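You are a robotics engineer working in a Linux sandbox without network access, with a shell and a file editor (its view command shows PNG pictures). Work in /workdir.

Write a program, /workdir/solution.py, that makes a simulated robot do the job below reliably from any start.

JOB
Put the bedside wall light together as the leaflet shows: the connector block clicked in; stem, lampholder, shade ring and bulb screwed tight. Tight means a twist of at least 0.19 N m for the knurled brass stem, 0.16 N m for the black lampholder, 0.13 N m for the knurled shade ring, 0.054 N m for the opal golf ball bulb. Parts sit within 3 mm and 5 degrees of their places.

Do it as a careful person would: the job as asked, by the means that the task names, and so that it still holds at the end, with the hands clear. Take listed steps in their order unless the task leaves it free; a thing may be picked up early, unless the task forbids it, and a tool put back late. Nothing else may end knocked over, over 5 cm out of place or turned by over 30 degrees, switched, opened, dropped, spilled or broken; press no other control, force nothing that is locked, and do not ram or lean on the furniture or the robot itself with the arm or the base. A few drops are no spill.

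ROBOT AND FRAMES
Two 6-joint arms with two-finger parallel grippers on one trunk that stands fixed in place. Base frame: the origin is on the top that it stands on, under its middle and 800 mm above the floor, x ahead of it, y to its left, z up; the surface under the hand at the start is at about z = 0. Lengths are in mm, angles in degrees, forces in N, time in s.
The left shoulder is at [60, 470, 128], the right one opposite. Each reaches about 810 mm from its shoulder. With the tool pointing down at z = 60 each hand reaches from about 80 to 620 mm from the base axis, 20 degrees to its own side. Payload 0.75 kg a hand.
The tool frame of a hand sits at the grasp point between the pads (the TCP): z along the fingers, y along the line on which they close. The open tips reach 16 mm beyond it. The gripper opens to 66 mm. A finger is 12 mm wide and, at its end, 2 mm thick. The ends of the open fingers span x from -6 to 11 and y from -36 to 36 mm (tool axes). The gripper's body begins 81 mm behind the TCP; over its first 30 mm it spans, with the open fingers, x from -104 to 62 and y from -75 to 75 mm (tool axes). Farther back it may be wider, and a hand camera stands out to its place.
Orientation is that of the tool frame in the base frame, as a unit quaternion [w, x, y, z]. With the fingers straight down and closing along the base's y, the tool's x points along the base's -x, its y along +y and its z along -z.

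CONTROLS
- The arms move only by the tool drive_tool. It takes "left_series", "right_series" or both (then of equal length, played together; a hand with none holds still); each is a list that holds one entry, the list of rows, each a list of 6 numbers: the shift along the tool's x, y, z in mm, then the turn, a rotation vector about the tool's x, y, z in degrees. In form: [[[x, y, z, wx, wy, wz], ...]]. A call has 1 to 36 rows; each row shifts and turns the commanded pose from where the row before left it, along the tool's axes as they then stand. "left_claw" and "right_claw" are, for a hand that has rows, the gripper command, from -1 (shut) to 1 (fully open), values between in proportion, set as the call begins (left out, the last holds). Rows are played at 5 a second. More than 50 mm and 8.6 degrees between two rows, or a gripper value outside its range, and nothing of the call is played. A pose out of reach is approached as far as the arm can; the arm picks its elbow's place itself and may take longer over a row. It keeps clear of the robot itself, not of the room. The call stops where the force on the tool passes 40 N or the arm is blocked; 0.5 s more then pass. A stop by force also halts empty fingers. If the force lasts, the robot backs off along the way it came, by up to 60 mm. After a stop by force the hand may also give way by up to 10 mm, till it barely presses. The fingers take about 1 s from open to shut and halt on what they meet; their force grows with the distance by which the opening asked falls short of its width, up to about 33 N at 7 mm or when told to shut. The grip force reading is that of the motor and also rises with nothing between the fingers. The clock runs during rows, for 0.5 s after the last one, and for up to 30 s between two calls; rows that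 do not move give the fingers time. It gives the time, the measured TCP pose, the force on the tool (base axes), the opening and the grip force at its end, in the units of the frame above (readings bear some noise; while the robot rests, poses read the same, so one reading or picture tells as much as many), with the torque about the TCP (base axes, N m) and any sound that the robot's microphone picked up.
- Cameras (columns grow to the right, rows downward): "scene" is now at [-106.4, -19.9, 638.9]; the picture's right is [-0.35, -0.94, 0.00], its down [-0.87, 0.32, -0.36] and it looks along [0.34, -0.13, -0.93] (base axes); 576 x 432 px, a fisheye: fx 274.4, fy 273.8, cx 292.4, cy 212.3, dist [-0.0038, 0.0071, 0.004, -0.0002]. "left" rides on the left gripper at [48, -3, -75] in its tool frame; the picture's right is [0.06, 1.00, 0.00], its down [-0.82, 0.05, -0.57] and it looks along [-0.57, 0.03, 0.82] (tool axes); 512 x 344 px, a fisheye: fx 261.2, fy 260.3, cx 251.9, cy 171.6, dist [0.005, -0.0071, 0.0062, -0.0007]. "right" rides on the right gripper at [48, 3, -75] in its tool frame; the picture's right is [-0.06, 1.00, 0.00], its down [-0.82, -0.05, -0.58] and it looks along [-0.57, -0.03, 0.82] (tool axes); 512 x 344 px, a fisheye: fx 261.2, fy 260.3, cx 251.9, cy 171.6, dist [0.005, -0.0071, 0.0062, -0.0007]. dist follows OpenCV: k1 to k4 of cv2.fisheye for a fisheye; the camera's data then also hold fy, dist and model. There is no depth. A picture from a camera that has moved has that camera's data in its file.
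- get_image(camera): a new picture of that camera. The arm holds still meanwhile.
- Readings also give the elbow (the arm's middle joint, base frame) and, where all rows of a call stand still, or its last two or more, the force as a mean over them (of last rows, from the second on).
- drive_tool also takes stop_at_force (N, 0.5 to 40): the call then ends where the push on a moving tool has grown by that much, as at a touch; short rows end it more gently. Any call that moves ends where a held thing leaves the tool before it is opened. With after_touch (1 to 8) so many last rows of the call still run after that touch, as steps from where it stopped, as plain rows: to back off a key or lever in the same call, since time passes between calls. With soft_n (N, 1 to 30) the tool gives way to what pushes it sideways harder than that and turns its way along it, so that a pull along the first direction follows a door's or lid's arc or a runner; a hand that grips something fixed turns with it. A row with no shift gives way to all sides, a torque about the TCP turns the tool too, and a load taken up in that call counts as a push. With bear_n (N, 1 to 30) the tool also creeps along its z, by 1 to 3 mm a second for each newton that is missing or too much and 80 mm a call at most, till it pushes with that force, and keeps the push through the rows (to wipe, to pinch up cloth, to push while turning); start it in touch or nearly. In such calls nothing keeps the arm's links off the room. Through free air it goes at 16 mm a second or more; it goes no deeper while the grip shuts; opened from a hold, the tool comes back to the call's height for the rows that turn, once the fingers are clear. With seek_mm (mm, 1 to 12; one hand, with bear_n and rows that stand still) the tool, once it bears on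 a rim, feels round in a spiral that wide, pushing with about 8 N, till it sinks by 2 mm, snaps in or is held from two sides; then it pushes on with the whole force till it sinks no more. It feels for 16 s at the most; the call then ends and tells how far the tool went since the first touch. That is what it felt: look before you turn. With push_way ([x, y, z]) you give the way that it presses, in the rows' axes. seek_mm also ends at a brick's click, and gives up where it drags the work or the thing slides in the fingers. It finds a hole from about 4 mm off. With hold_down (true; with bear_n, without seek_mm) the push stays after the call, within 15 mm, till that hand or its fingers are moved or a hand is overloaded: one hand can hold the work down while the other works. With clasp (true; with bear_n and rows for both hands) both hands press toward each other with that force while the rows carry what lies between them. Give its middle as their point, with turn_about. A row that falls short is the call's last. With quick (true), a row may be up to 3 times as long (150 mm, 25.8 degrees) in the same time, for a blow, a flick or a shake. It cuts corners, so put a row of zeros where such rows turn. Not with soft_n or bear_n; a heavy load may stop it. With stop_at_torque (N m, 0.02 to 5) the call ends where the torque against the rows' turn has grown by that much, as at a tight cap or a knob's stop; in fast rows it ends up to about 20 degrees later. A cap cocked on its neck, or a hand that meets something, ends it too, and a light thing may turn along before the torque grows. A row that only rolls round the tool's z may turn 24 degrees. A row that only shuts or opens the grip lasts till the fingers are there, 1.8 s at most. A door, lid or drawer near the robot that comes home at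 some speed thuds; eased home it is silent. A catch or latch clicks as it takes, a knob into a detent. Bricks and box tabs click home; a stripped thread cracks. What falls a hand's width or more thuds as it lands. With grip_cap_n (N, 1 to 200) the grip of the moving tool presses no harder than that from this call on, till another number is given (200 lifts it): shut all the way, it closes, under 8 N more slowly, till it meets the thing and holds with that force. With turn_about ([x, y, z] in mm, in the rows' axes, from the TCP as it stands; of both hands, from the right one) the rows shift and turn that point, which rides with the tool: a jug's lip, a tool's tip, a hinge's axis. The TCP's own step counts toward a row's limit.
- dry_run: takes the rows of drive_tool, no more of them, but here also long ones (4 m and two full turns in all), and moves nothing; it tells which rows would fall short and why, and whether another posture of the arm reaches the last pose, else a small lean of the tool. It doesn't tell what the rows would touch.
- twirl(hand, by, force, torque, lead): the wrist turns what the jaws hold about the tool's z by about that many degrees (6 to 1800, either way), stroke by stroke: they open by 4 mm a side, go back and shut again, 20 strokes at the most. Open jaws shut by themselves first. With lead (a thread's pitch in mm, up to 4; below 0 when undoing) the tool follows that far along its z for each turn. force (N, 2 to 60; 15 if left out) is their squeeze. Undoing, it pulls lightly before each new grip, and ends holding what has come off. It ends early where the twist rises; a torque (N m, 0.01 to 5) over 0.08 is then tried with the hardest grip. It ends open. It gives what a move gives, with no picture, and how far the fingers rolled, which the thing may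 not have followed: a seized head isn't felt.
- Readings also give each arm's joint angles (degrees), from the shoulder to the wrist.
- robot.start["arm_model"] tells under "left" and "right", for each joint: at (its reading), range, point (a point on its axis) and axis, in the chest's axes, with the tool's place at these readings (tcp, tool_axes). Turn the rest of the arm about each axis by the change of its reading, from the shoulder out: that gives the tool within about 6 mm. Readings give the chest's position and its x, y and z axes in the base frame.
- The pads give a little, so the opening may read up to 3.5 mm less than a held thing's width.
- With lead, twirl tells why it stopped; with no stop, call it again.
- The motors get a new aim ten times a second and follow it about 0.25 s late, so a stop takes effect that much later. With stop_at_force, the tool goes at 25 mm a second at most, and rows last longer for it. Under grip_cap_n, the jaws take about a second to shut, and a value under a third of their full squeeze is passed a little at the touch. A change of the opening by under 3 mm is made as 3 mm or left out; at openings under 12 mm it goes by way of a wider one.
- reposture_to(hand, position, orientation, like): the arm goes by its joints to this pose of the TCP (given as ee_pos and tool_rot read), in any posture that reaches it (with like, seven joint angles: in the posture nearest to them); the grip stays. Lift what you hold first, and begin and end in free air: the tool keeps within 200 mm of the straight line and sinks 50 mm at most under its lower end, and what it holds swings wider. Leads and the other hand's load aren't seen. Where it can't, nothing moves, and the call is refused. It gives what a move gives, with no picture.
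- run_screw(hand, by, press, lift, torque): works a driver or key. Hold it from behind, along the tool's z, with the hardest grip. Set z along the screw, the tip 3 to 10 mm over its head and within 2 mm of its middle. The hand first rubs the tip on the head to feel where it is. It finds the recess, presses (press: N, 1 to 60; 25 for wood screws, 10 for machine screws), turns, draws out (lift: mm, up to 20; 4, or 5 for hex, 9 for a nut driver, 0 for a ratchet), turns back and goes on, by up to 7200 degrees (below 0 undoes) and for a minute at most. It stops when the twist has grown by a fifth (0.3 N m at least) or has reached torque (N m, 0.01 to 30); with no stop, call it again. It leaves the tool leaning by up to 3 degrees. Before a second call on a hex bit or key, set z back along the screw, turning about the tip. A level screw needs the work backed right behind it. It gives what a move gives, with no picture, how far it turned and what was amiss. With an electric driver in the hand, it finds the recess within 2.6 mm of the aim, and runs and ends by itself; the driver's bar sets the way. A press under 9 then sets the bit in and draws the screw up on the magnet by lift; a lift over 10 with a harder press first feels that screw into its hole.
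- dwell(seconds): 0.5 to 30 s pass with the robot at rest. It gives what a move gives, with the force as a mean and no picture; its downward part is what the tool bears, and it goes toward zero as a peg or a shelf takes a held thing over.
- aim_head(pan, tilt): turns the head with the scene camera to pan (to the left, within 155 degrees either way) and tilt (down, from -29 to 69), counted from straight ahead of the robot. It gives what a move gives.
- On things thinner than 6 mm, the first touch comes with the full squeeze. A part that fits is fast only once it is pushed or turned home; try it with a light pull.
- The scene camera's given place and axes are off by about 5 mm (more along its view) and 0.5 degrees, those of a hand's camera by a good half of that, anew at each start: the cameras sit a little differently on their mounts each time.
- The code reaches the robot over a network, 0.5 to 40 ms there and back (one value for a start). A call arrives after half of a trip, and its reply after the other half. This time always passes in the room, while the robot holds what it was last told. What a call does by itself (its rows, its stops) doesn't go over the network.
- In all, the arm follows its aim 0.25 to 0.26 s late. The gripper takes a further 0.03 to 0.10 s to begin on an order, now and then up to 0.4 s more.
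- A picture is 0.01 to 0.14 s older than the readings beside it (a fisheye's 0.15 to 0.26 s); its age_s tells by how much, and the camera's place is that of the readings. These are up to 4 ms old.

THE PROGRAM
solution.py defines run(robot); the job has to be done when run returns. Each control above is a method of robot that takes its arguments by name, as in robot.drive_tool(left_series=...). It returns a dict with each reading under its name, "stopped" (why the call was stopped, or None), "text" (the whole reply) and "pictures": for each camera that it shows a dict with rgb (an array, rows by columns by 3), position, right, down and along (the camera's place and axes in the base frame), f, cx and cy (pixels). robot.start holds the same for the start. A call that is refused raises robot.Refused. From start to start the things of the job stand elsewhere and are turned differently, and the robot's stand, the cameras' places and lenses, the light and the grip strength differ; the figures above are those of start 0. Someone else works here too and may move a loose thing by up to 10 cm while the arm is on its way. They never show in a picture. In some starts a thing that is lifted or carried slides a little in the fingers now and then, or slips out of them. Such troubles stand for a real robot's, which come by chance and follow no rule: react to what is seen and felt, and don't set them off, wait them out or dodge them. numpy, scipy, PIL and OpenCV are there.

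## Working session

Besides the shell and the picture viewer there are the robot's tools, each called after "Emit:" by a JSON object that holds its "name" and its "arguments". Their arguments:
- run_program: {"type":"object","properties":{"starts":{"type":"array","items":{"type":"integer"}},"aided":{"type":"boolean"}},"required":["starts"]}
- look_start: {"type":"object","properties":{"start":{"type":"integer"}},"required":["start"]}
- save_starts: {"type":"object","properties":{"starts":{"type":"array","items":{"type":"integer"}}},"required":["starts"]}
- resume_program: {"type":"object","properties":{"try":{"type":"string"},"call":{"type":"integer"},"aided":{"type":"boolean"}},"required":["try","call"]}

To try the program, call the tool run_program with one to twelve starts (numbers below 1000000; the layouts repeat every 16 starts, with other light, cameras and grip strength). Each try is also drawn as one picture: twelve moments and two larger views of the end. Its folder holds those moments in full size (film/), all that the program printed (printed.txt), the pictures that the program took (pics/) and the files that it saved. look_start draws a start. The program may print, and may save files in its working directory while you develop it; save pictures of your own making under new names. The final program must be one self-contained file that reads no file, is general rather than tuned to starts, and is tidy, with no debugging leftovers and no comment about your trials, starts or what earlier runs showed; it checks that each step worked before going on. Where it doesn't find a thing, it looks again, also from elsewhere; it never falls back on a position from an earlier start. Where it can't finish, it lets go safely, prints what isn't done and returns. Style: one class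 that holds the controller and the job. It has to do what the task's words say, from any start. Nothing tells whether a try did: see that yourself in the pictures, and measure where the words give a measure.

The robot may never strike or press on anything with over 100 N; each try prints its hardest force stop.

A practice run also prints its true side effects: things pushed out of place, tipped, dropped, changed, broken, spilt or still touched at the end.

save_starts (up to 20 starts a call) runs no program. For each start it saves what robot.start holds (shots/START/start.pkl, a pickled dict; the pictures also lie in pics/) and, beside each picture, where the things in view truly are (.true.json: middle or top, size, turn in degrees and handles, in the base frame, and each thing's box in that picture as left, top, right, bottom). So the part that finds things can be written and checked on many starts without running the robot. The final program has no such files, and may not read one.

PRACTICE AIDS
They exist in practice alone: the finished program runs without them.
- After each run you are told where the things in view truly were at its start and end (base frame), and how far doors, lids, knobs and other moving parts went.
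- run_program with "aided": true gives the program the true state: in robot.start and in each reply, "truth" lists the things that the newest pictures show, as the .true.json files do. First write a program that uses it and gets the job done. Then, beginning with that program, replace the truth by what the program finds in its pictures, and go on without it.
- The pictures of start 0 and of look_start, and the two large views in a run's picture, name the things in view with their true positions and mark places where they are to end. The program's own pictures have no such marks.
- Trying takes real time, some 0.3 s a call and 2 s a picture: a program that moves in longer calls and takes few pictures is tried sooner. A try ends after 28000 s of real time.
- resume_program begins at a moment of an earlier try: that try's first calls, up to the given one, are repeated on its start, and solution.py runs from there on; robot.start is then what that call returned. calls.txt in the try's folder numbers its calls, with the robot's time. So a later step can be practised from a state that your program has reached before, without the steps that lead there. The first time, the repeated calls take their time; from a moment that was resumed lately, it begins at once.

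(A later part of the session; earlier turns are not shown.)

```bash
cd /workdir; cat src/a_geom.py src/b_vision.py
```

```text
from itertools import islice, product
from types import SimpleNamespace as Record

import cv2
import numpy as np
from scipy.spatial.distance import cdist
from scipy.spatial.transform import Rotation

# ---------------------------------------------------------------- geometry

UP = np.array([0., 0., 1.])


def altered(record, **changes):
    return Record(**{**vars(record), **changes})


def rot(vector):
    """Rotation matrix of a rotation vector in degrees."""
    return cv2.Rodrigues(np.radians(np.asarray(vector, float)))[0]


def rot_vector(matrix):
    return Rotation.from_matrix(matrix).as_rotvec(degrees=True)


def unit(v):
    v = np.asarray(v, float)
    return v / (np.linalg.norm(v, axis=-1, keepdims=True) + 1e-12)


def pose(p=(0, 0, 0), R=np.eye(3)):
    T = np.eye(4)
    T[:3, :3], T[:3, 3] = R, p
    return T


def shift(x=0., y=0., z=0.):
    return pose((x, y, z))


def turn(x=0., y=0., z=0.):
    return pose(R=rot((x, y, z)))


def twist(v):
    """Pose of a six-vector: a shift and a rotation vector."""
    return pose(v[:3], rot(v[3:6]))


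def untwist(T):
    return np.r_[T[:3, 3], rot_vector(T[:3, :3])]


def inv(T):
    return pose(-T[:3, :3].T @ T[:3, 3], T[:3, :3].T)


def apply(T, points):
    return np.asarray(points, float) @ T[:3, :3].T + T[:3, 3]


def nearest_rotation(M):
    u, _, v = np.linalg.svd(M)
    return u @ v


def wrap(angle, period=360.):
    return (angle + period / 2) % period - period / 2


def heading(v):
    return np.degrees(np.arctan2(v[1], v[0]))


def angle_between(a, b):
    return np.degrees(np.arccos(np.clip(unit(a) @ unit(b), -1, 1)))


def swing(a, b):
    """The least rotation that takes direction a to direction b."""
    axis = np.cross(a, b)
    if np.linalg.norm(axis) < 1e-9:
        axis = np.cross(a, (0.6, 0.8, 0.))
    return rot(unit(axis) * angle_between(a, b))


# ------------------------------------------------------------------ solids

# How an edge shows: weights of the fall, from inside to outside, of the
# brightness, the redness and the yellowness, and of any step in brightness.
OAK = (0., 1.6, .6, 0.)
STEEL = (0., -1.6, -.6, 0.)
BRASS = (0., 0., 1., .25)
BLACK = (-1., 2., 0., 0.)
METAL = (0., 0., 0., 1.5)
HOLE = (0., 0., -1., .25)
WHITE = (1., 0., 0., 0.)
DARK = (-1., 0., 0., 0.)
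OPAL = (.4, 0., 0., 1.6)
ORANGE = (0., 1., .4, 0.)
LEVER = (1., -1., 0., 0.)
MAT = (-.4, -2., -1., 0.)
CREASE = (0., 0., 0., 1.)
NONE = (0., 0., 0., 0.)


def edge_rows(points, tangents, outward, look):
    """A row for each point of an edge: its place, tangent, outward direction and look."""
    rows = np.empty((len(points), 13))
    rows[:, :3], rows[:, 3:6], rows[:, 6:9], rows[:, 9:] = points, tangents, outward, look
    return rows


def move_edges(T, edges):
    R = T[:3, :3].T
    return np.hstack([edges[:, :3] @ R + T[:3, 3], edges[:, 3:6] @ R, edges[:, 6:9] @ R, edges[:, 9:]])


def box(low, high, look=NONE, crease=NONE, step=4., fillet=0.):
    """A box between two corners, its edges rounded by the fillet."""
    low, high = np.array(low, float), np.array(high, float)
    middle, half = (low + high) / 2, (high - low) / 2

    def distance(p):
        over = np.abs(p - middle) - half + fillet
        return np.linalg.norm(np.maximum(over, 0), axis=-1) + np.minimum(over.max(-1), 0) - fillet

    def contains(p):
        return np.all(np.abs(p - middle) < half - .15 - .35 * fillet, -1)

    def edges(eye):
        rows, axes, ends = [np.zeros((0, 13))], np.eye(3), {-1: low + fillet, 1: high - fillet}
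        for (i, j, k), a, b in product(((0, 1, 2), (1, 2, 0), (2, 0, 1)), (-1, 1), (-1, 1)):
            faces = int(a * (eye[j] - ends[a][j]) > 0) + int(b * (eye[k] - ends[b][k]) > 0)
            shows = (NONE, look, crease)[faces]
            if any(shows):
                run = np.linspace(ends[-1][i], ends[1][i], int(2 * (half[i] - fillet) / step + .01) + 2)
                foot, out = ends[a][j] * axes[j] + ends[b][k] * axes[k], a * axes[j] + b * axes[k]
                side = unit((eye - foot)[k] * axes[j] - (eye - foot)[j] * axes[k])
                foot = foot + fillet * (side * np.sign(side @ out) if faces == 1 else unit(out))
                rows.append(edge_rows(run[1:-1, None] * axes[i] + foot, axes[i], out, shows))
        return np.vstack(rows)

    def skin(spacing):
        grid = np.stack(np.meshgrid(*(np.linspace(a, b, int((b - a) / spacing) + 2) for a, b in zip(low, high))), -1)
        return grid[np.any((grid == low) | (grid == high), -1)]

    return Record(middle=middle, radius=np.linalg.norm(half), distance=distance, contains=contains, edges=edges, skin=skin)


def lathed(outline, look=NONE, crease=NONE, step=3., rims=None):
    """A body turned about z from an outline of (radius, z), anticlockwise.

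    rims may give a corner of the outline its own looks, as an outer edge and as a crease;
    a crease's outside is the side that comes first in the outline.
    """
    outline = np.array(outline, float)
    sides = np.roll(outline, -1, 0) - outline
    normals = unit(sides)[:, ::-1] * (1, -1)
    low, (width, top) = outline[:, 1].min(), outline.max(0)
    grid = np.zeros((int(10 * (top - low)) + 11, int(10 * width) + 6), np.uint8)
    cv2.fillPoly(grid, [np.rint(10 * (outline - (0, low - .5))).astype(np.int32)], 1)
    grid = cv2.erode(grid, np.ones((5, 5), np.uint8)) > 0

    def distance(p):
        flat = np.stack([np.hypot(p[..., 0], p[..., 1]), p[..., 2]], -1)[..., None, :] - outline
        run = np.clip(np.sum(flat * sides, -1) / np.sum(sides ** 2, -1), 0, 1)
        return np.linalg.norm(flat - run[..., None] * sides, axis=-1).min(-1) * np.where(contains(p), -1, 1)

    def contains(p):
        row = np.clip(10 * (p[..., 2] - low + .5), 0, grid.shape[0] - 1).astype(int)
        column = np.minimum(10 * np.hypot(p[..., 0], p[..., 1]), grid.shape[1] - 1).astype(int)
        return grid[row, column]

    def edges(eye):
        rows = []
        away, bearing = np.hypot(eye[0], eye[1]) + 1e-6, np.arctan2(eye[1], eye[0])
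        for i, (r, z) in enumerate(outline):
            n0, n1, side = normals[i - 1], normals[i], sides[i]
            if r > 0:
                a = np.linspace(0, 2 * np.pi, max(12, int(2 * np.pi * r / step)), endpoint=False)
                out = np.c_[np.cos(a), np.sin(a), 0 * a]
                faces = sum((n[0] * (out @ eye - r) + n[1] * (eye[2] - z) > 0).astype(int) for n in (n0, n1))
                convex = n0[0] * n1[1] - n0[1] * n1[0] > 0
                n = np.where(faces[:, None] == 2, (n0 + n1)[::-1] * (1, -1), n0 + n1)
                looks = (rims or {}).get(i, (look if convex else NONE, crease if n0 @ n1 < .8 else NONE))
                rows.append(edge_rows(r * out + z * UP, out[:, [1, 0, 2]] * (-1, 1, 0), n[:, :1] * out + n[:, 1:] * UP,
                                      np.array((NONE,) + looks)[faces]))
            cosine = (r - n1[1] / n1[0] * (eye[2] - z)) / away if n1[0] > .1 else 2
            for way in (-1, 1) if abs(cosine) < 1 else ():
                a = bearing + way * np.arccos(cosine)
                frame = np.array([[np.cos(a), np.sin(a), 0], UP])
                run = np.linspace(0, 1, int(np.linalg.norm(side) / step + .01) + 2)[1:-1, None]
                rows.append(edge_rows((outline[i] + run * side) @ frame, unit(side) @ frame, n1 @ frame, look))
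        rows = np.vstack(rows)
        rows = rows[np.any(rows[:, 9:], 1)]
        beside = rows[:, :3] + .8 * unit(rows[:, 6:9])
        behind = beside[:, None] + unit(beside - eye)[:, None] * np.arange(1, 45, 1.5)[:, None]
        return rows[~(np.all(rows[:, 9:] == look, 1) & contains(behind).any(1))]

    def skin(spacing):
        return np.array([(r * np.cos(a), r * np.sin(a), z) for corner, side in zip(outline, sides)
                         for r, z in np.linspace(corner, corner + side, int(np.linalg.norm(side) / spacing) + 1, False)
                         for a in np.linspace(0, 2 * np.pi, 4 * int(1.6 * r / spacing) + 4, False)])

    return Record(middle=np.array([0, 0, (low + top) / 2]), radius=np.hypot(width, (top - low) / 2),
                  distance=distance, contains=contains, edges=edges, skin=skin)


def in_sight(points, bodies):
    """Which points the camera sees past the bodies, each given as (solids, pose in the camera's frame)."""
    seen = np.ones(len(points), bool)
    rays, far = unit(points), np.linalg.norm(points, axis=1)
    spread = np.linspace(0, 1, 70) ** 1.5
    for solids, T in bodies:
        for solid in solids:
            middle = apply(T, solid.middle)
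            closest = rays @ middle
            half = np.sqrt(np.clip(solid.radius ** 2 - middle @ middle + closest ** 2, 0, None))
            near, end = np.maximum(closest - half, 0), np.minimum(closest + half, far - .5)
            test = np.flatnonzero(seen & (end > near))
            if len(test):
                depth = end[test, None] - spread * (end - near)[test, None]
                seen[test] = ~solid.contains(apply(inv(T), rays[test, None] * depth[..., None])).any(1)
    return seen


# ---------------------------------------------------------------- pictures

def develop(data):
    """A fisheye picture with its lens, split into brightness, redness and yellowness."""
    axes = np.array([data['right'], data['down'], data['along']], float).T
    rgb = cv2.GaussianBlur(data['rgb'].astype(np.float32), (0, 0), .6)
    r, g, b = cv2.split(np.log(cv2.GaussianBlur(rgb, (0, 0), .5) + 10))
    return Record(focal=np.array([data['f'], data['fy']]), centre=np.array([data['cx'], data['cy']]),
                  dist=np.array(data['dist']), given=pose(data['position'], nearest_rotation(axes)),
                  rgb=rgb, tones=np.dstack([(r + g + b) / 3, r - g, g - b]),
                  size=np.array(r.shape[::-1]), hidden=np.zeros(r.shape, np.uint8))


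def stretch(picture, angle):
    a, k = angle * angle, picture.dist
    return 1 + a * (k[0] + a * (k[1] + a * (k[2] + a * k[3])))


def project(picture, points):
    """Pixels of points that are given in the camera's frame."""
    radius = np.hypot(points[..., 0], points[..., 1]) + 1e-9
    angle = np.minimum(np.arctan2(radius, points[..., 2]), 1.6)
    scale = angle * stretch(picture, angle) / radius
    return points[..., :2] * scale[..., None] * picture.focal + picture.centre


def rays_of(picture, pixels):
    m = (np.asarray(pixels, float) - picture.centre) / picture.focal
    angle = radius = np.hypot(m[..., 0], m[..., 1]) + 1e-9
    for _ in range(5):
        angle = radius / stretch(picture, angle)
    return np.concatenate([m * (np.sin(angle) / radius)[..., None], np.cos(angle)[..., None]], -1)


def sample(image, pixels):
    grid = pixels.reshape(len(pixels), -1, 2).astype(np.float32)
    values = cv2.remap(image, grid, None, cv2.INTER_LINEAR, borderMode=cv2.BORDER_REPLICATE)
    return values.reshape(pixels.shape[:-1] + image.shape[2:])


def shown(picture, pixels):
    """Which pixels lie in the picture and are not hidden by the robot."""
    inside = np.all((pixels > 3) & (pixels < picture.size - 4), -1)
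    inside &= np.linalg.norm((pixels - picture.centre) / picture.focal, axis=-1) < 1.03
    at = np.clip(np.rint(pixels).astype(int), 0, picture.size - 1)
    return inside & (picture.hidden[at[..., 1], at[..., 0]] == 0)


def marks(picture, edges):
    """Pixels and outward normals of edges that are given in the camera's frame."""
    at = project(picture, edges[:, :3])
    normal = unit(project(picture, edges[:, :3] + .1 * edges[:, 3:6]) - at)[:, ::-1] * (1, -1)
    outward = project(picture, edges[:, :3] + .1 * edges[:, 6:9]) - at
    return at, normal * np.where(np.sum(normal * outward, 1) < 0, -1, 1)[:, None]


def profiles(image, at, normal, steps):
    along = normal[:, ::-1] * (1, -1)
    line = at[:, None] + steps[None, :, None] * normal[:, None]
    return sum(sample(image, line + side * along[:, None]) for side in (-1.3, 0, 1.3)) / 3


def response(fall, look):
    return np.sum(fall * look[..., :3], -1) + np.abs(fall[..., 0]) * look[..., 3]


def find_edges(picture, at, normal, look, reach):
    """How far along each normal its edge lies, and how clearly it shows."""
    steps = np.arange(-reach - 1.5, reach + 1.75, .5)
    tones = profiles(picture.tones, at, normal, steps)
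    strength = response(tones[:, :-4] - tones[:, 4:], look[:, None])
    steps, before, here, after = steps[3:-3], strength[:, :-2], strength[:, 1:-1], strength[:, 2:]
    peaks = np.where((here >= before) & (here > after), here, 0)
    best = np.argmax(np.sqrt(np.clip(peaks, 0, .5)) * np.exp(-.5 * (steps / reach) ** 2), 1)
    pick = np.arange(len(at)), best
    bend = np.minimum(before[pick] - 2 * here[pick] + after[pick], -1e-6)
    offset = steps[best] + np.clip(.25 * (before[pick] - after[pick]) / bend, -.5, .5)
    steps = np.arange(-2.5, 2.75, .5)
    colours = profiles(picture.rgb, at + offset[:, None] * normal, normal, steps)
    slope = np.sum(np.diff(colours, axis=1) * unit(colours[:, -1] - colours[:, 0])[:, None], -1)
    slope = np.clip(slope, 0, None) ** 2 + 1e-6
    offset += np.clip(slope @ (steps[1:] - .25) / slope.sum(1), -1, 1)
    return offset, np.clip((peaks[pick] - .03) / .12, 0, 1)


def visible_edges(picture, solids, T, others=()):
    """The edges of a body that show in the picture, in the body's frame; T is its pose in the camera's."""
    edges = np.vstack([solid.edges(inv(T)[:3, 3]) for solid in solids])
    edges = edges[shown(picture, project(picture, apply(T, edges[:, :3])))]
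    return edges[in_sight(apply(T, edges[:, :3]), [(solids, T)] + list(others))]


def fit_edges(sights, spread, reaches=(8, 5, 3, 2, 2), x=None):
    """Fits bodies to the edges in pictures.

    A sight is (picture, solids, place, others): place(x) is the pose of the solids in the
    camera's frame and others are the bodies that may hide them.  The unknowns x are
    expected near zero, within spread.  Support counts the points that lie on an edge.
    """
    spread = np.asarray(spread, float)
    x = np.zeros(len(spread)) if x is None else np.array(x, float)
    for reach in reaches:
        slopes, offsets, weights = [np.zeros((0, len(x)))], [np.zeros(0)], [np.zeros(0)]
        for picture, solids, place, others in sights:
            T = place(x)
            edges = visible_edges(picture, solids, T, others)
            if len(edges):
                at, normal = marks(picture, move_edges(T, edges))
                offset, clear = find_edges(picture, at, normal, edges[:, 9:], reach)
                nudged = np.array([apply(place(x + d), edges[:, :3]) for d in .01 * np.eye(len(x))])
                slopes.append(100 * np.sum((project(picture, nudged) - at) * normal, -1).T)
                offsets.append(offset)
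                weights.append(clear)
        A, b, clear = np.vstack(slopes), np.concatenate(offsets), np.concatenate(weights)
        step = np.zeros(len(x))
        for width in reach * np.array([1., .7, .5, .4, .4, .4]):
            w = clear / (1 + ((b - A @ step) / width) ** 2) ** 2
            evidence = A.T @ (A * w[:, None])
            step = np.linalg.solve(evidence + np.diag(spread ** -2.), A.T @ (w * b) - x / spread ** 2)
        x = x + step
    support = np.sum(clear * np.exp(-.5 * ((b - A @ step) / .8) ** 2))
    return Record(x=x, evidence=evidence, support=support, count=len(b), share=support / max(len(b), 1))


def edge_scores(picture, edges, poses, blur=1.5):
    """How well a body's edges lie on the picture's at each of several poses close to each other."""
    normal = marks(picture, move_edges(poses[len(poses) // 2], edges))[1]
    at = project(picture, np.einsum('kij,nj->kni', poses[:, :3, :3], edges[:, :3]) + poses[:, None, :3, 3])
    tones = cv2.GaussianBlur(picture.tones, (0, 0), blur)
    fall = sample(tones, at - 1.5 * blur * normal) - sample(tones, at + 1.5 * blur * normal)
    return np.mean(np.tanh(response(fall, edges[:, 9:]) / .3) * shown(picture, at), 1)
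```

```bash
cd /workdir; cat src/c_arm.py src/d_shapes.py src/e_room.py
```

```text
# -------------------------------------------------------------------- arms

JOINTS = [0, 1, 3, 4, 5, 6]

# What the readings of an arm leave out: its joints' offsets, its camera's place on the
# hand, its base's place at the bench, and the flex of its shoulder and elbow.
FAULTS = np.array([.5, .5, .8, 2.5, 2.5, 4., 3., 3., 3., .3, .3, .3, 8., 8., 3., .4, .4, 1., .5, .7])

# The joints' stiffness in N m per degree.
STIFFNESS = np.array([.7, 3.6, 3.6, .18, .55, .2])


def read_pose(reading, hand):
    w, x, y, z = reading[hand + '_tool_rot']
    return pose(reading[hand + '_ee_pos'], Rotation.from_quat([x, y, z, w]).as_matrix())


def make_arm(start, hand):
    """The measures of an arm: a waist, a shoulder, an elbow and a wrist of three joints."""
    model = start['arm_model'][hand]
    at, points = np.array(model['at'])[JOINTS], np.array(model['point'])[JOINTS]
    upper = points[2] - points[1]
    sense = np.sign(model['axis'][0][2])
    outward = rot((0, 0, sense * at[0]))[:, 0]
    tool = read_pose(start, hand)
    arm = Record(hand=hand, side=np.sign(points[1, 1]), sense=sense, limits=np.array(model['range'])[JOINTS],
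                 shoulder=points[1] + start['chest position'], upper=np.linalg.norm(upper),
                 crank=np.degrees(np.arctan2(upper @ outward, upper[2])) - at[1],
                 fore=np.linalg.norm(points[4] - points[2]), length=np.linalg.norm(model['tcp'] - points[4]),
                 mount=inv(tool) @ develop(start['pictures'][hand]).given, base=np.eye(4),
                 faults=0 * FAULTS, doubt=np.diag(FAULTS ** 2), prior=(0 * FAULTS, np.diag(FAULTS ** -2)),
                 command=np.array(start[hand + '_joint angles'])[JOINTS], sightings=[], sighted=False,
                 parked=False, held=None, grip=None, width=0.)
    arm.home = backward(arm, pose((0, 280 * arm.side, 235), rot((0, 0, -107 * arm.side)) @ DOWN))
    return arm


def forward(arm, q):
    """The tool's pose at these joint angles, and the places of the elbow and the wrist."""
    waist = rot((0, 0, arm.sense * q[0]))
    elbow = arm.shoulder + arm.upper * waist @ rot((0, q[1] + arm.crank, 0))[:, 2]
    fore = waist @ rot((0, q[1] + q[2], 0))
    wrist = elbow + arm.fore * fore[:, 2]
    R = fore @ rot((0, 0, arm.sense * q[3])) @ rot((0, q[4], 0)) @ rot((0, 0, arm.sense * q[5]))
    return pose(wrist + arm.length * R[:, 2], R), elbow, wrist


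def backward(arm, T):
    """The joint angles for a pose of the tool, elbow up; the arm stretches toward what it can't reach."""
    wrist = T[:3, 3] - arm.length * T[:3, 2] - arm.shoulder
    span = np.linalg.norm(wrist)
    bend = np.arccos(np.clip((span ** 2 - arm.upper ** 2 - arm.fore ** 2) / (2 * arm.upper * arm.fore), -1, 1))
    lean = np.arctan2(np.hypot(wrist[0], wrist[1]), wrist[2])
    lean -= np.arctan2(arm.fore * np.sin(bend), arm.upper + arm.fore * np.cos(bend))
    R = (rot((0, 0, heading(wrist))) @ rot((0, np.degrees(lean + bend), 0))).T @ T[:3, :3]
    return np.array([arm.sense * heading(wrist), np.degrees(lean) - arm.crank, np.degrees(bend) + arm.crank,
                     arm.sense * heading(R[:, 2]), np.degrees(np.arccos(np.clip(R[2, 2], -1, 1))),
                     arm.sense * heading((-R[2, 0], R[2, 1]))])


def slack(arm, q):
    """By how many degrees a posture keeps off the joints' limits and the arm's singular postures."""
    return min(np.min(q - arm.limits[:, 0]), np.min(arm.limits[:, 1] - q), q[2] - 24, q[4] - 14, 150 - q[2])


def joint_slopes(arm, q):
    T = inv(forward(arm, q)[0])
    return np.array([untwist(T @ forward(arm, q + d)[0]) for d in .01 * np.eye(6)]).T * 100


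def read_joints(arm, reading):
    """The joint angles, from both of the rounded readings that tell them."""
    q = np.array(reading[arm.hand + '_joint angles'])[JOINTS]
    weights = np.array([8, 8, 8, 15, 15, 15])
    A = np.vstack([joint_slopes(arm, q) * weights[:, None], 20 * np.eye(6)])
    miss = untwist(inv(forward(arm, q)[0]) @ read_pose(reading, arm.hand))
    return q + np.linalg.lstsq(A, np.r_[miss * weights, np.zeros(6)], rcond=None)[0]


def burden(arm, q):
    """The weight's torque on the shoulder and on the elbow, each about 1 with the arm well out."""
    upper, fore = np.sin(np.radians([q[1] + arm.crank, q[1] + q[2]]))
    return .75 * upper + .48 * fore, fore


def joint_faults(arm, q, faults):
    return faults[:6] + np.r_[0, faults[18:] * (np.array(burden(arm, q)) - .9), 0, 0, 0]


def true_base(arm, faults):
    return twist(faults[12:18]) @ arm.base


def true_tool(arm, q, faults=None):
    """Where the tool truly is, in the bench's frame, when the motors read q."""
    faults = arm.faults if faults is None else faults
    return true_base(arm, faults) @ forward(arm, q + joint_faults(arm, q, faults))[0]


def true_mount(arm, faults=None):
    return arm.mount @ twist((arm.faults if faults is None else faults)[6:12])


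def motor_angles(arm, T):
    """What the motors read when the tool truly is at T in the bench's frame."""
    q = backward(arm, inv(true_base(arm, arm.faults)) @ T)
    return q - joint_faults(arm, q, arm.faults)


def camera_slopes(arm, q):
    """The hand camera's pose, and how it changes with each of the arm's faults."""
    poses = [true_tool(arm, q, f) @ true_mount(arm, f)
             for f in arm.faults + np.vstack([0 * FAULTS, .01 * np.eye(len(FAULTS))])]
    change = inv(poses[0]) @ np.array(poses[1:])
    return poses[0], 100 * np.vstack([change[:, :3, 3].T, np.degrees(change[:, [2, 0, 1], [1, 2, 0]]).T])


def calibrate(arm):
    """Fits the arm's faults to what its pictures have shown of the lamp."""
    for _ in range(2):
        normal, pull = arm.prior[1], arm.prior[1] @ arm.prior[0]
        for sighting in arm.sightings:
            camera, slopes = camera_slopes(arm, sighting.q)
            normal = normal + slopes.T @ sighting.weight @ slopes
            pull = pull + slopes.T @ sighting.weight @ (untwist(inv(camera) @ sighting.camera) + slopes @ arm.faults)
        arm.doubt = np.linalg.inv(normal)
        arm.faults = arm.doubt @ pull


def loosen(arm, by):
    """Allows for the lamp having been pushed by some millimetres since the arm last saw it."""
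    play = np.zeros(len(FAULTS))
    play[[12, 13, 17]] = by, by, .4 * by
    arm.doubt = arm.doubt + np.diag(play ** 2)
    arm.prior, arm.sightings, arm.sighted = (arm.faults, np.linalg.inv(arm.doubt)), [], False


def blurred(weight, scatter):
    """The weight of a measurement that has this scatter besides."""
    return np.linalg.solve(np.eye(6) + weight * np.square(scatter), weight)


def lag(arm, q, ways):
    """By how much each joint trails its command when it has last turned these ways."""
    shoulder, elbow = burden(arm, q)
    sag = np.array([0, 1.2 * shoulder, .25 * elbow, 0, 0, 0])
    friction = np.array([.18, .45 + .6 * abs(shoulder), .35, .15, .15, .2])
    return sag - friction * ways


def play_of(arm, q, command):
    """How hard each joint is pulled against its friction, from -1 to 1."""
    rest = lag(arm, q, 0)
    return np.clip((q - command - rest) / (lag(arm, q, 1) - rest), -1, 1)


def paced(arm, path, speed, ease=True):
    """Joint angles for each row along a path; at speed 1 a row is 30 mm or 5.4 degrees long."""
    fine = [path[0]]
    for a, b in zip(path, path[1:]):
        fine += list(np.linspace(a, b, int(np.abs(b - a).max() / 2) + 2)[1:])
    tools = [forward(arm, q)[0] for q in fine]
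    steps = np.array([untwist(inv(a) @ b) for a, b in zip(tools, tools[1:])])
    lengths = np.max([np.linalg.norm(steps[:, :3], axis=1) / 30, np.linalg.norm(steps[:, 3:], axis=1) / 5.4,
                      np.abs(np.diff(fine, axis=0)).max(1) / 7], axis=0)
    run = np.r_[0, np.cumsum(lengths / speed + 1e-9)]
    rows = np.ones(int(run[-1]) + 1)
    if ease and run[-1] > .3:
        rows = np.r_[.4, np.ones(int(run[-1])), .5, .2]
    at = np.cumsum(rows) / rows.sum() * run[-1]
    return list(np.array([np.interp(at, run, column) for column in np.transpose(fine)]).T)


def line(arm, a, b):
    """Joint angles along the straight way between two true poses of the tool."""
    change = untwist(inv(a) @ b)
    count = int(max(np.linalg.norm(change[:3]) / 12, np.linalg.norm(change[3:]) / 5)) + 1
    return [motor_angles(arm, a @ twist(change * (i + 1) / count)) for i in range(count)]


# ------------------------------------------------------------------- bench

# The bench's frame has its origin on the table under the middle of the pattress.
MAT_TOP, PLATE_TOP, NIPPLE_TOP, COVER_TOP = 12., 32.1, 67.5, 56.
BOARD = box((-140, -360, 0), (140, 360, MAT_TOP), MAT, step=10)
PATTRESS = box((-45.3, -80.35, MAT_TOP), (45.3, 80.35, 30.5), OAK, fillet=3.5)
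PLATE = box((-23.65, -54.95, 31.6), (23.65, 54.95, PLATE_TOP), STEEL, step=3)
NIPPLE = lathed([(0, 32), (4.3, 32), (4.3, 51), (4.75, 51.5), (4.75, NIPPLE_TOP), (0, NIPPLE_TOP)], BRASS, step=2)
BENCH = [BOARD, PATTRESS, PLATE, NIPPLE]

# What stands out of the shade: the lampholder's barrel, and later that with the ring on it.
CROWN = [(13.6, 148), (12.6, 149), (0, 149)]
BARREL = lathed([(0, 122), (13.6, 122)] + CROWN, DARK, step=1.5, rims={1: (NONE, NONE)})
COLLAR = lathed([(0, 123.3), (21.65, 123.3), (21.65, 135.1), (13.6, 135.1)] + CROWN, DARK, step=1.5)
CLIPS = (20.5, 47.9)
DOWN = np.diag([-1., 1., -1.])

# The corner blocks round the pattress, and the wooden stand for the bulb.
FIXTURES = [box((x, y, MAT_TOP), (x + 37, y + 37, 23)) for x in (-56, 19) for y in (-91, 54)]
FIXTURES.append(box((37, -343, MAT_TOP), (63, -317, 28), fillet=5))


# ------------------------------------------------------------------- parts

# A colour has the look of its outline, and limits: sums that it keeps positive, with weights
# for the brightness, the redness and the yellowness beyond the mat's, and a constant.
BRASSY = Record(look=BRASS, limits=[(0, -9, 10, -1.2), (0, 15, 0, -.6)])
INKY = Record(look=BLACK, limits=[(-5, 0, 0, -2), (0, 0, -10, 2), (0, 16, 0, .8)])
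MILKY = Record(look=WHITE, limits=[(8, -22, 0, -.7), (6, 0, 0, -.6), (0, 40, 0, -1)])
RUDDY = Record(look=ORANGE, limits=[(4, 16, -4.8, -4.1)])


def pinches(width, heights, tilts, spin=0., point=(2, 0, 10), cost=0.):
    """Holds across a part's middle: from above at tilt 0, else tilted about the line of the jaws.

    The point of the tool's frame comes to lie on the part's axis at each of the heights.
    """
    return [Record(tool=shift(z=height) @ turn(z=spin) @ turn(y=tilt) @ pose(R=DOWN) @ inv(pose(point)),
                   width=width, tilt=abs(tilt), slant=0, cost=cost + abs(tilt) / 15 + rank + (tilt < 0))
            for rank, height in enumerate(heights) for tilt in sorted({t * way for t in tilts for way in (-1, 1)})]


def endwise(length):
    """Holds on the two ends of a round part."""
    return [Record(tool=shift(z=length / 2) @ turn(x=side) @ shift(-2, 0, -10), width=length, tilt=90, slant=0, cost=10)
            for side in (-90, 90)]


def make_part(name, colour, solids, seat, entry, holds, rests, odd=(), thread=None, spare=(), spins=24, squeeze=200,
              watched=0, landmarks=()):
    """A part's own frame has its origin in the middle of its foot, and z upward when it is fitted.

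    entry is how far above its seat it first meets the lamp. Its holds serve to fit it, and
    the spare ones only to move it about. It mostly lies in its rests, seldom in the odd ones.
    Where it shows badly to the hand that holds it, it is watched at this angle from the vertical.
    Its landmarks show where the lamp is once it has been fitted.
    """
    skin = np.vstack([solid.skin(max(1.1, solids[0].radius / 32)) for solid in solids])
    coarse = np.vstack([solid.skin(11) for solid in solids])
    middle = UP * skin[:, 2].max() / 2
    return Record(name=name, colour=colour, solids=solids, seat=seat, entry=entry, holds=holds, rests=rests,
                  odd=list(odd), thread=thread, spare=list(spare), squeeze=squeeze, watched=watched,
                  landmarks=BENCH[1:] + list(landmarks), round=spins > 2,
                  spins=[turn(z=360 * i / spins) for i in range(spins)], skin=skin, middle=middle,
                  radius=np.linalg.norm(skin - middle, axis=1).max(), balls=np.c_[coarse, np.zeros(len(coarse))],
                  pose=None, leads=[], secured=False, fitted=False)


def make_thread(pitch, tight, width, height, squeeze, depth=10):
    """A thread, the twists at which it is snug and tight, and the light hold along its axis that turns it."""
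    return Record(pitch=pitch, snug=min(.05, .55 * tight), tight=tight, squeeze=squeeze,
                  hold=pinches(width, [height], [0], point=(0, 0, depth))[0])


def make_parts():
    """The parts in the leaflet's order."""
    level, steep, over = (0, 15, 30, 45, 60), (15, 30, 40, 50, 60, 70), (90, 105, 120, 135, 150)
    arc = np.radians(np.arange(-15, 90, 15))
    globe = [(0, 19), (7.2, 19), (11, 24), (13.6, 30), (15.9, 36), (19.2, 42),
             *zip(22.6 * np.cos(arc), 54 + 22.6 * np.sin(arc)), (0, 76.6)]
    rim = [Record(tool=shift(61, 0, 20.5) @ turn(y=tilt) @ turn(z=side) @ pose(R=DOWN) @ shift(-3, 0, -14),
                  width=3, tilt=tilt, slant=.83, cost=(60 - tilt) / 2) for tilt in (58, 55, 52) for side in (-90, 90)]
    stem, holder = make_thread(1.5, .19, 24.5, 24, 14), make_thread(1.5, .16, 27, 36, 10)
    ring, bulb = make_thread(2.2, .13, 43, 14, 7), make_thread(2.6, .054, 45, 54, 5, depth=4)
    levers = [box((x - 2.2, -7.1, 13.4), (x + 2.2, 7.1, 14.1), LEVER, step=2.5) for x in (-7, 0, 7)]
    return [
        make_part('connector block', RUDDY, [box((-12, -9, 0), (12, 9, 13.7), ORANGE, step=2)] + levers,
                  shift(0, np.mean(CLIPS), PLATE_TOP) @ turn(z=90), 4, pinches(18, (10.5, 12), level[:3]),
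                  [(0, 0)], [(90, 0), (0, 90), (180, 0)], spins=2,
                  spare=pinches(18, (10,), (45, 60)) + pinches(24, (11,), level, 90)
                  + pinches(18, (7,), (60,) + over, point=(2, 0, 13), cost=2)
                  + pinches(24, (7,), (60,) + over, 90, point=(2, 0, 13), cost=2)),
        make_part('brass cover', BRASSY,
                  [box((-59.8, -28, 0), (59.8, 28, 26), BRASS),
                   lathed([(0, 25), (5.2, 25), (5.2, 26), (0, 26)], step=2, rims={2: (HOLE, HOLE)})],
                  shift(z=COVER_TOP - 26) @ turn(z=90), 12.5, pinches(56, (16,), level), [(0, 0)], spins=2),
        make_part('stem', BRASSY,
                  [lathed([(0, 0), (12.1, 0), (12.1, 39.5), (4.15, 39.5), (4.15, 55), (0, 55)], BRASS, step=2,
                          rims={2: (BRASS, CREASE), 4: (BRASS, CREASE)})],
                  shift(z=COVER_TOP), 11.5, [stem.hold], [(0, 0), (0, 90)], [], stem,
                  pinches(24.5, (24,), steep) + pinches(24.5, (20, 30, 10), over[:2], cost=2) + endwise(55)),
        make_part('cup', BRASSY,
                  [lathed([(5.8, .5), (21.7, .5), (21.7, 16), (18.9, 16), (18.9, 3), (5.8, 3)], BRASS, step=2,
                          rims={3: (CREASE, CREASE)})],
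                  shift(z=96), 15, pinches(44, (10.5, 12.5), level), [(0, 0)], [(0, 180), (0, 90)],
                  spare=pinches(44, (6,), over) + endwise(16)),
        make_part('lampholder', INKY,
                  [lathed([(0, 0), (14.5, 0), (14.5, 17.8), (19.5, 17.8), (19.5, 21.1), (13.3, 21.1), (13.3, 49.2),
                           (12.5, 50), (0, 50)], BLACK, step=2)],
                  shift(z=99), 12, [holder.hold], [(0, 0), (0, 102)], [(0, 75), (0, 180)], holder,
                  pinches(27, (34, 38), steep) + pinches(39, (19.5,), (50, 60, 70) + over, cost=4) + endwise(50)),
        make_part('shade', MILKY,
                  [lathed([(15.4, 0), (24, 0), (70, 21.8), (68.2, 22.1), (68.2, 24.2), (24, 1.7), (15.4, 1.7)],
                          rims={3: (NONE, WHITE), 4: (WHITE, NONE), 6: (WHITE, DARK)})],
                  shift(z=120), 29, rim, [(0, 0)], watched=35, landmarks=[BARREL]),
        make_part('shade ring', INKY,
                  [lathed([(14.4, 1), (21.6, 1), (21.6, 12.9), (14.4, 12.9)], BLACK, step=2, rims={3: (BLACK, CREASE)})],
                  shift(z=122.2), 27, [ring.hold], [(0, 0), (0, 30)], [(0, 90)], ring,
                  pinches(43, (10, 12), level) + endwise(13), landmarks=[COLLAR]),
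        make_part('bulb', MILKY,
                  [lathed(globe, OPAL, step=2), lathed([(0, 0), (3.3, 0), (6.3, 3), (6.3, 19), (0, 19)], METAL, step=2)],
                  shift(z=132), 17, [bulb.hold] + pinches(45, (54,), (15, 30, 45, 55, 65, 75, 85), point=(2, 0, 5)),
                  [(0, 73), (0, 60), (0, 92)], [], bulb, pinches(45, (54,), over[:2], point=(2, 0, 5)), squeeze=15,
                  watched=65)]


def resting(part, rest, yaw, x, y, ground):
    """The part's pose when it lies in one of its rests with its middle over x, y."""
    T = shift(x, y) @ turn(z=yaw) @ turn(*rest) @ shift(*-part.middle)
    return shift(z=ground - np.min(part.skin @ T[2, :3]) - T[2, 3]) @ T


def nudged(T, pivot, x):
    """The pose T, shifted and turned about a pivot along the outer frame's axes."""
    return pose(pivot + x[:3], rot(x[3:6])) @ shift(*-pivot) @ T


def squared(part, T):
    """The same pose of a round part, spun so that its y lies level."""
    return T @ turn(z=heading(-T[2, :2])) if part.round and abs(T[2, 2]) < .995 else T


def tilt_of(T):
    return angle_between(T[:3, 2], UP)


# -------------------------------------------------------------------- room

# Sections of a finger: z, its span in x, and its span in y beyond half the opening.
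FINGER = np.array([[17, -1.5, 9, 0, 2], [-20, -16, 17, 3, 16], [-50, -27, 27, 5, 26], [-62, -29, 29, 6, 26],
                   [-72, -25, 25, 6, 26], [-80, -17, 17, 6, 26], [-95, -17, 17, 6, 26]])


def finger_points(opening, levels, across=3, through=2):
    """Points of both fingers in the tool's frame, by side and level."""
    sections = np.array([np.interp(-np.array(levels), -FINGER[:, 0], column) for column in FINGER.T]).T
    return np.array([[[(x, side * (opening / 2 + y), z) for x in np.linspace(x0, x1, across)
                       for y in np.linspace(y0, y1, through)] for z, x0, x1, y0, y1 in sections] for side in (-1, 1)])


# Balls (x, y, z, radius) round the gripper's rail, its cameras and the wrist.
HAND = np.array([(x, y, z, 5) for x in (-24, 0, 24) for y in np.linspace(-70, 70, 9) for z in (-86, -106)]
                + [(48, 0, -84, 14), (-50, 0, -132, 15), (-92, 0, -120, 26), (-82, 0, -138, 26),
                   (0, 0, -125, 32), (0, 0, -165, 34), (0, 0, -200, 38)])


def hand_balls(opening):
    fingers = finger_points(opening, (16.5, 10, 3, -5, -14, -24, -36, -50, -62, -74)).reshape(-1, 3)
    return np.vstack([np.c_[fingers, np.zeros(len(fingers))], HAND])


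def move_balls(T, balls):
    return np.c_[apply(T, balls[:, :3]), balls[:, 3]]


def arm_balls(arm, q, hand):
    """Balls round the whole arm, in the bench's frame; hand holds those that ride with the tool."""
    tool, elbow, wrist = forward(arm, q + joint_faults(arm, q, arm.faults))
    links = np.vstack([np.linspace(wrist, elbow, 7)[1:], np.linspace(elbow, arm.shoulder, 5)[1:]])
    return move_balls(true_base(arm, arm.faults), np.vstack([move_balls(tool, hand), np.c_[links, [38] * 10]]))


def gap(balls, bodies, enough=40.):
    """The least distance between balls and bodies, or enough where it is more."""
    for solids, T in bodies:
        local = apply(inv(T), balls[:, :3])
        for solid in solids:
            near = np.linalg.norm(local - solid.middle, axis=1) - balls[:, 3] < solid.radius + enough
            if near.any():
                enough = min(enough, np.min(solid.distance(local[near]) - balls[near, 3]))
    return enough


def cluster(balls):
    """A solid that is made of balls."""
    middle = balls[:, :3].mean(0)
    return Record(middle=middle, radius=np.max(np.linalg.norm(balls[:, :3] - middle, axis=1) + balls[:, 3]),
                  distance=lambda p: np.min(cdist(p, balls[:, :3]) - balls[:, 3], 1))


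# The space round the kit's board that the arms keep out of: the table, the tools beyond
# the board's far side and ends, and the leaflet that leans there.
KEEP_OUT = [([box((-900, -900, -60), (900, 900, 0)),
              box((148, -385, 0), (400, -255, 32)), box((180, -365, 0), (400, -275, 420)),
              box((150, 240, 0), (400, 700, 260)), box((20, 385, 170), (160, 455, 245)),
              box((-20, 480, 0), (160, 700, 110)), box((-120, -760, 0), (400, -570, 190))], np.eye(4)),
            ([box((0, -250, 0), (200, 250, 340))], shift(140) @ turn(y=36))]
MAST = [lathed([(0, 0), (50, 0), (50, 58), (42, 62), (42, 700), (0, 700)])]

# How far a hand stays back before a grasp, how much wider than a part it opens, how high it
# lifts a part, and how far over the lamp it brings one.
BACK, GAPE, LIFT, HOVER = 45., 16., 30., 14.

# The offsets at which a part is tried in turn till it goes in.
PECKS = [(0, 0), (0, 0)] + [(r * np.cos(a), r * np.sin(a)) for r, count in ((1.2, 5), (2.4, 7))
                            for a in np.arange(count) * 4 * np.pi / count]

# A stroke of the wrist, in degrees.
STROKE = 330.

# The point of the tool about which a held part swings, and ways in which it may have slid.
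PINCH = np.array([2., 0., 10.])
SLIDES = np.array([(x, 0, z, 0, turned, 0) for x, z, turned in ((0, 0, 0), (0, 5, 0), (0, 10, 0), (4, 0, 0), (-4, 0, 0),
                                                                (8, 2, 0), (-8, 2, 0), (0, 0, 10), (0, 0, -10))], float)

# How far a loose part may be from a first guess of its pose, in mm and degrees.
LOOSELY = (5, 5, 5, 7, 7, 10)
```

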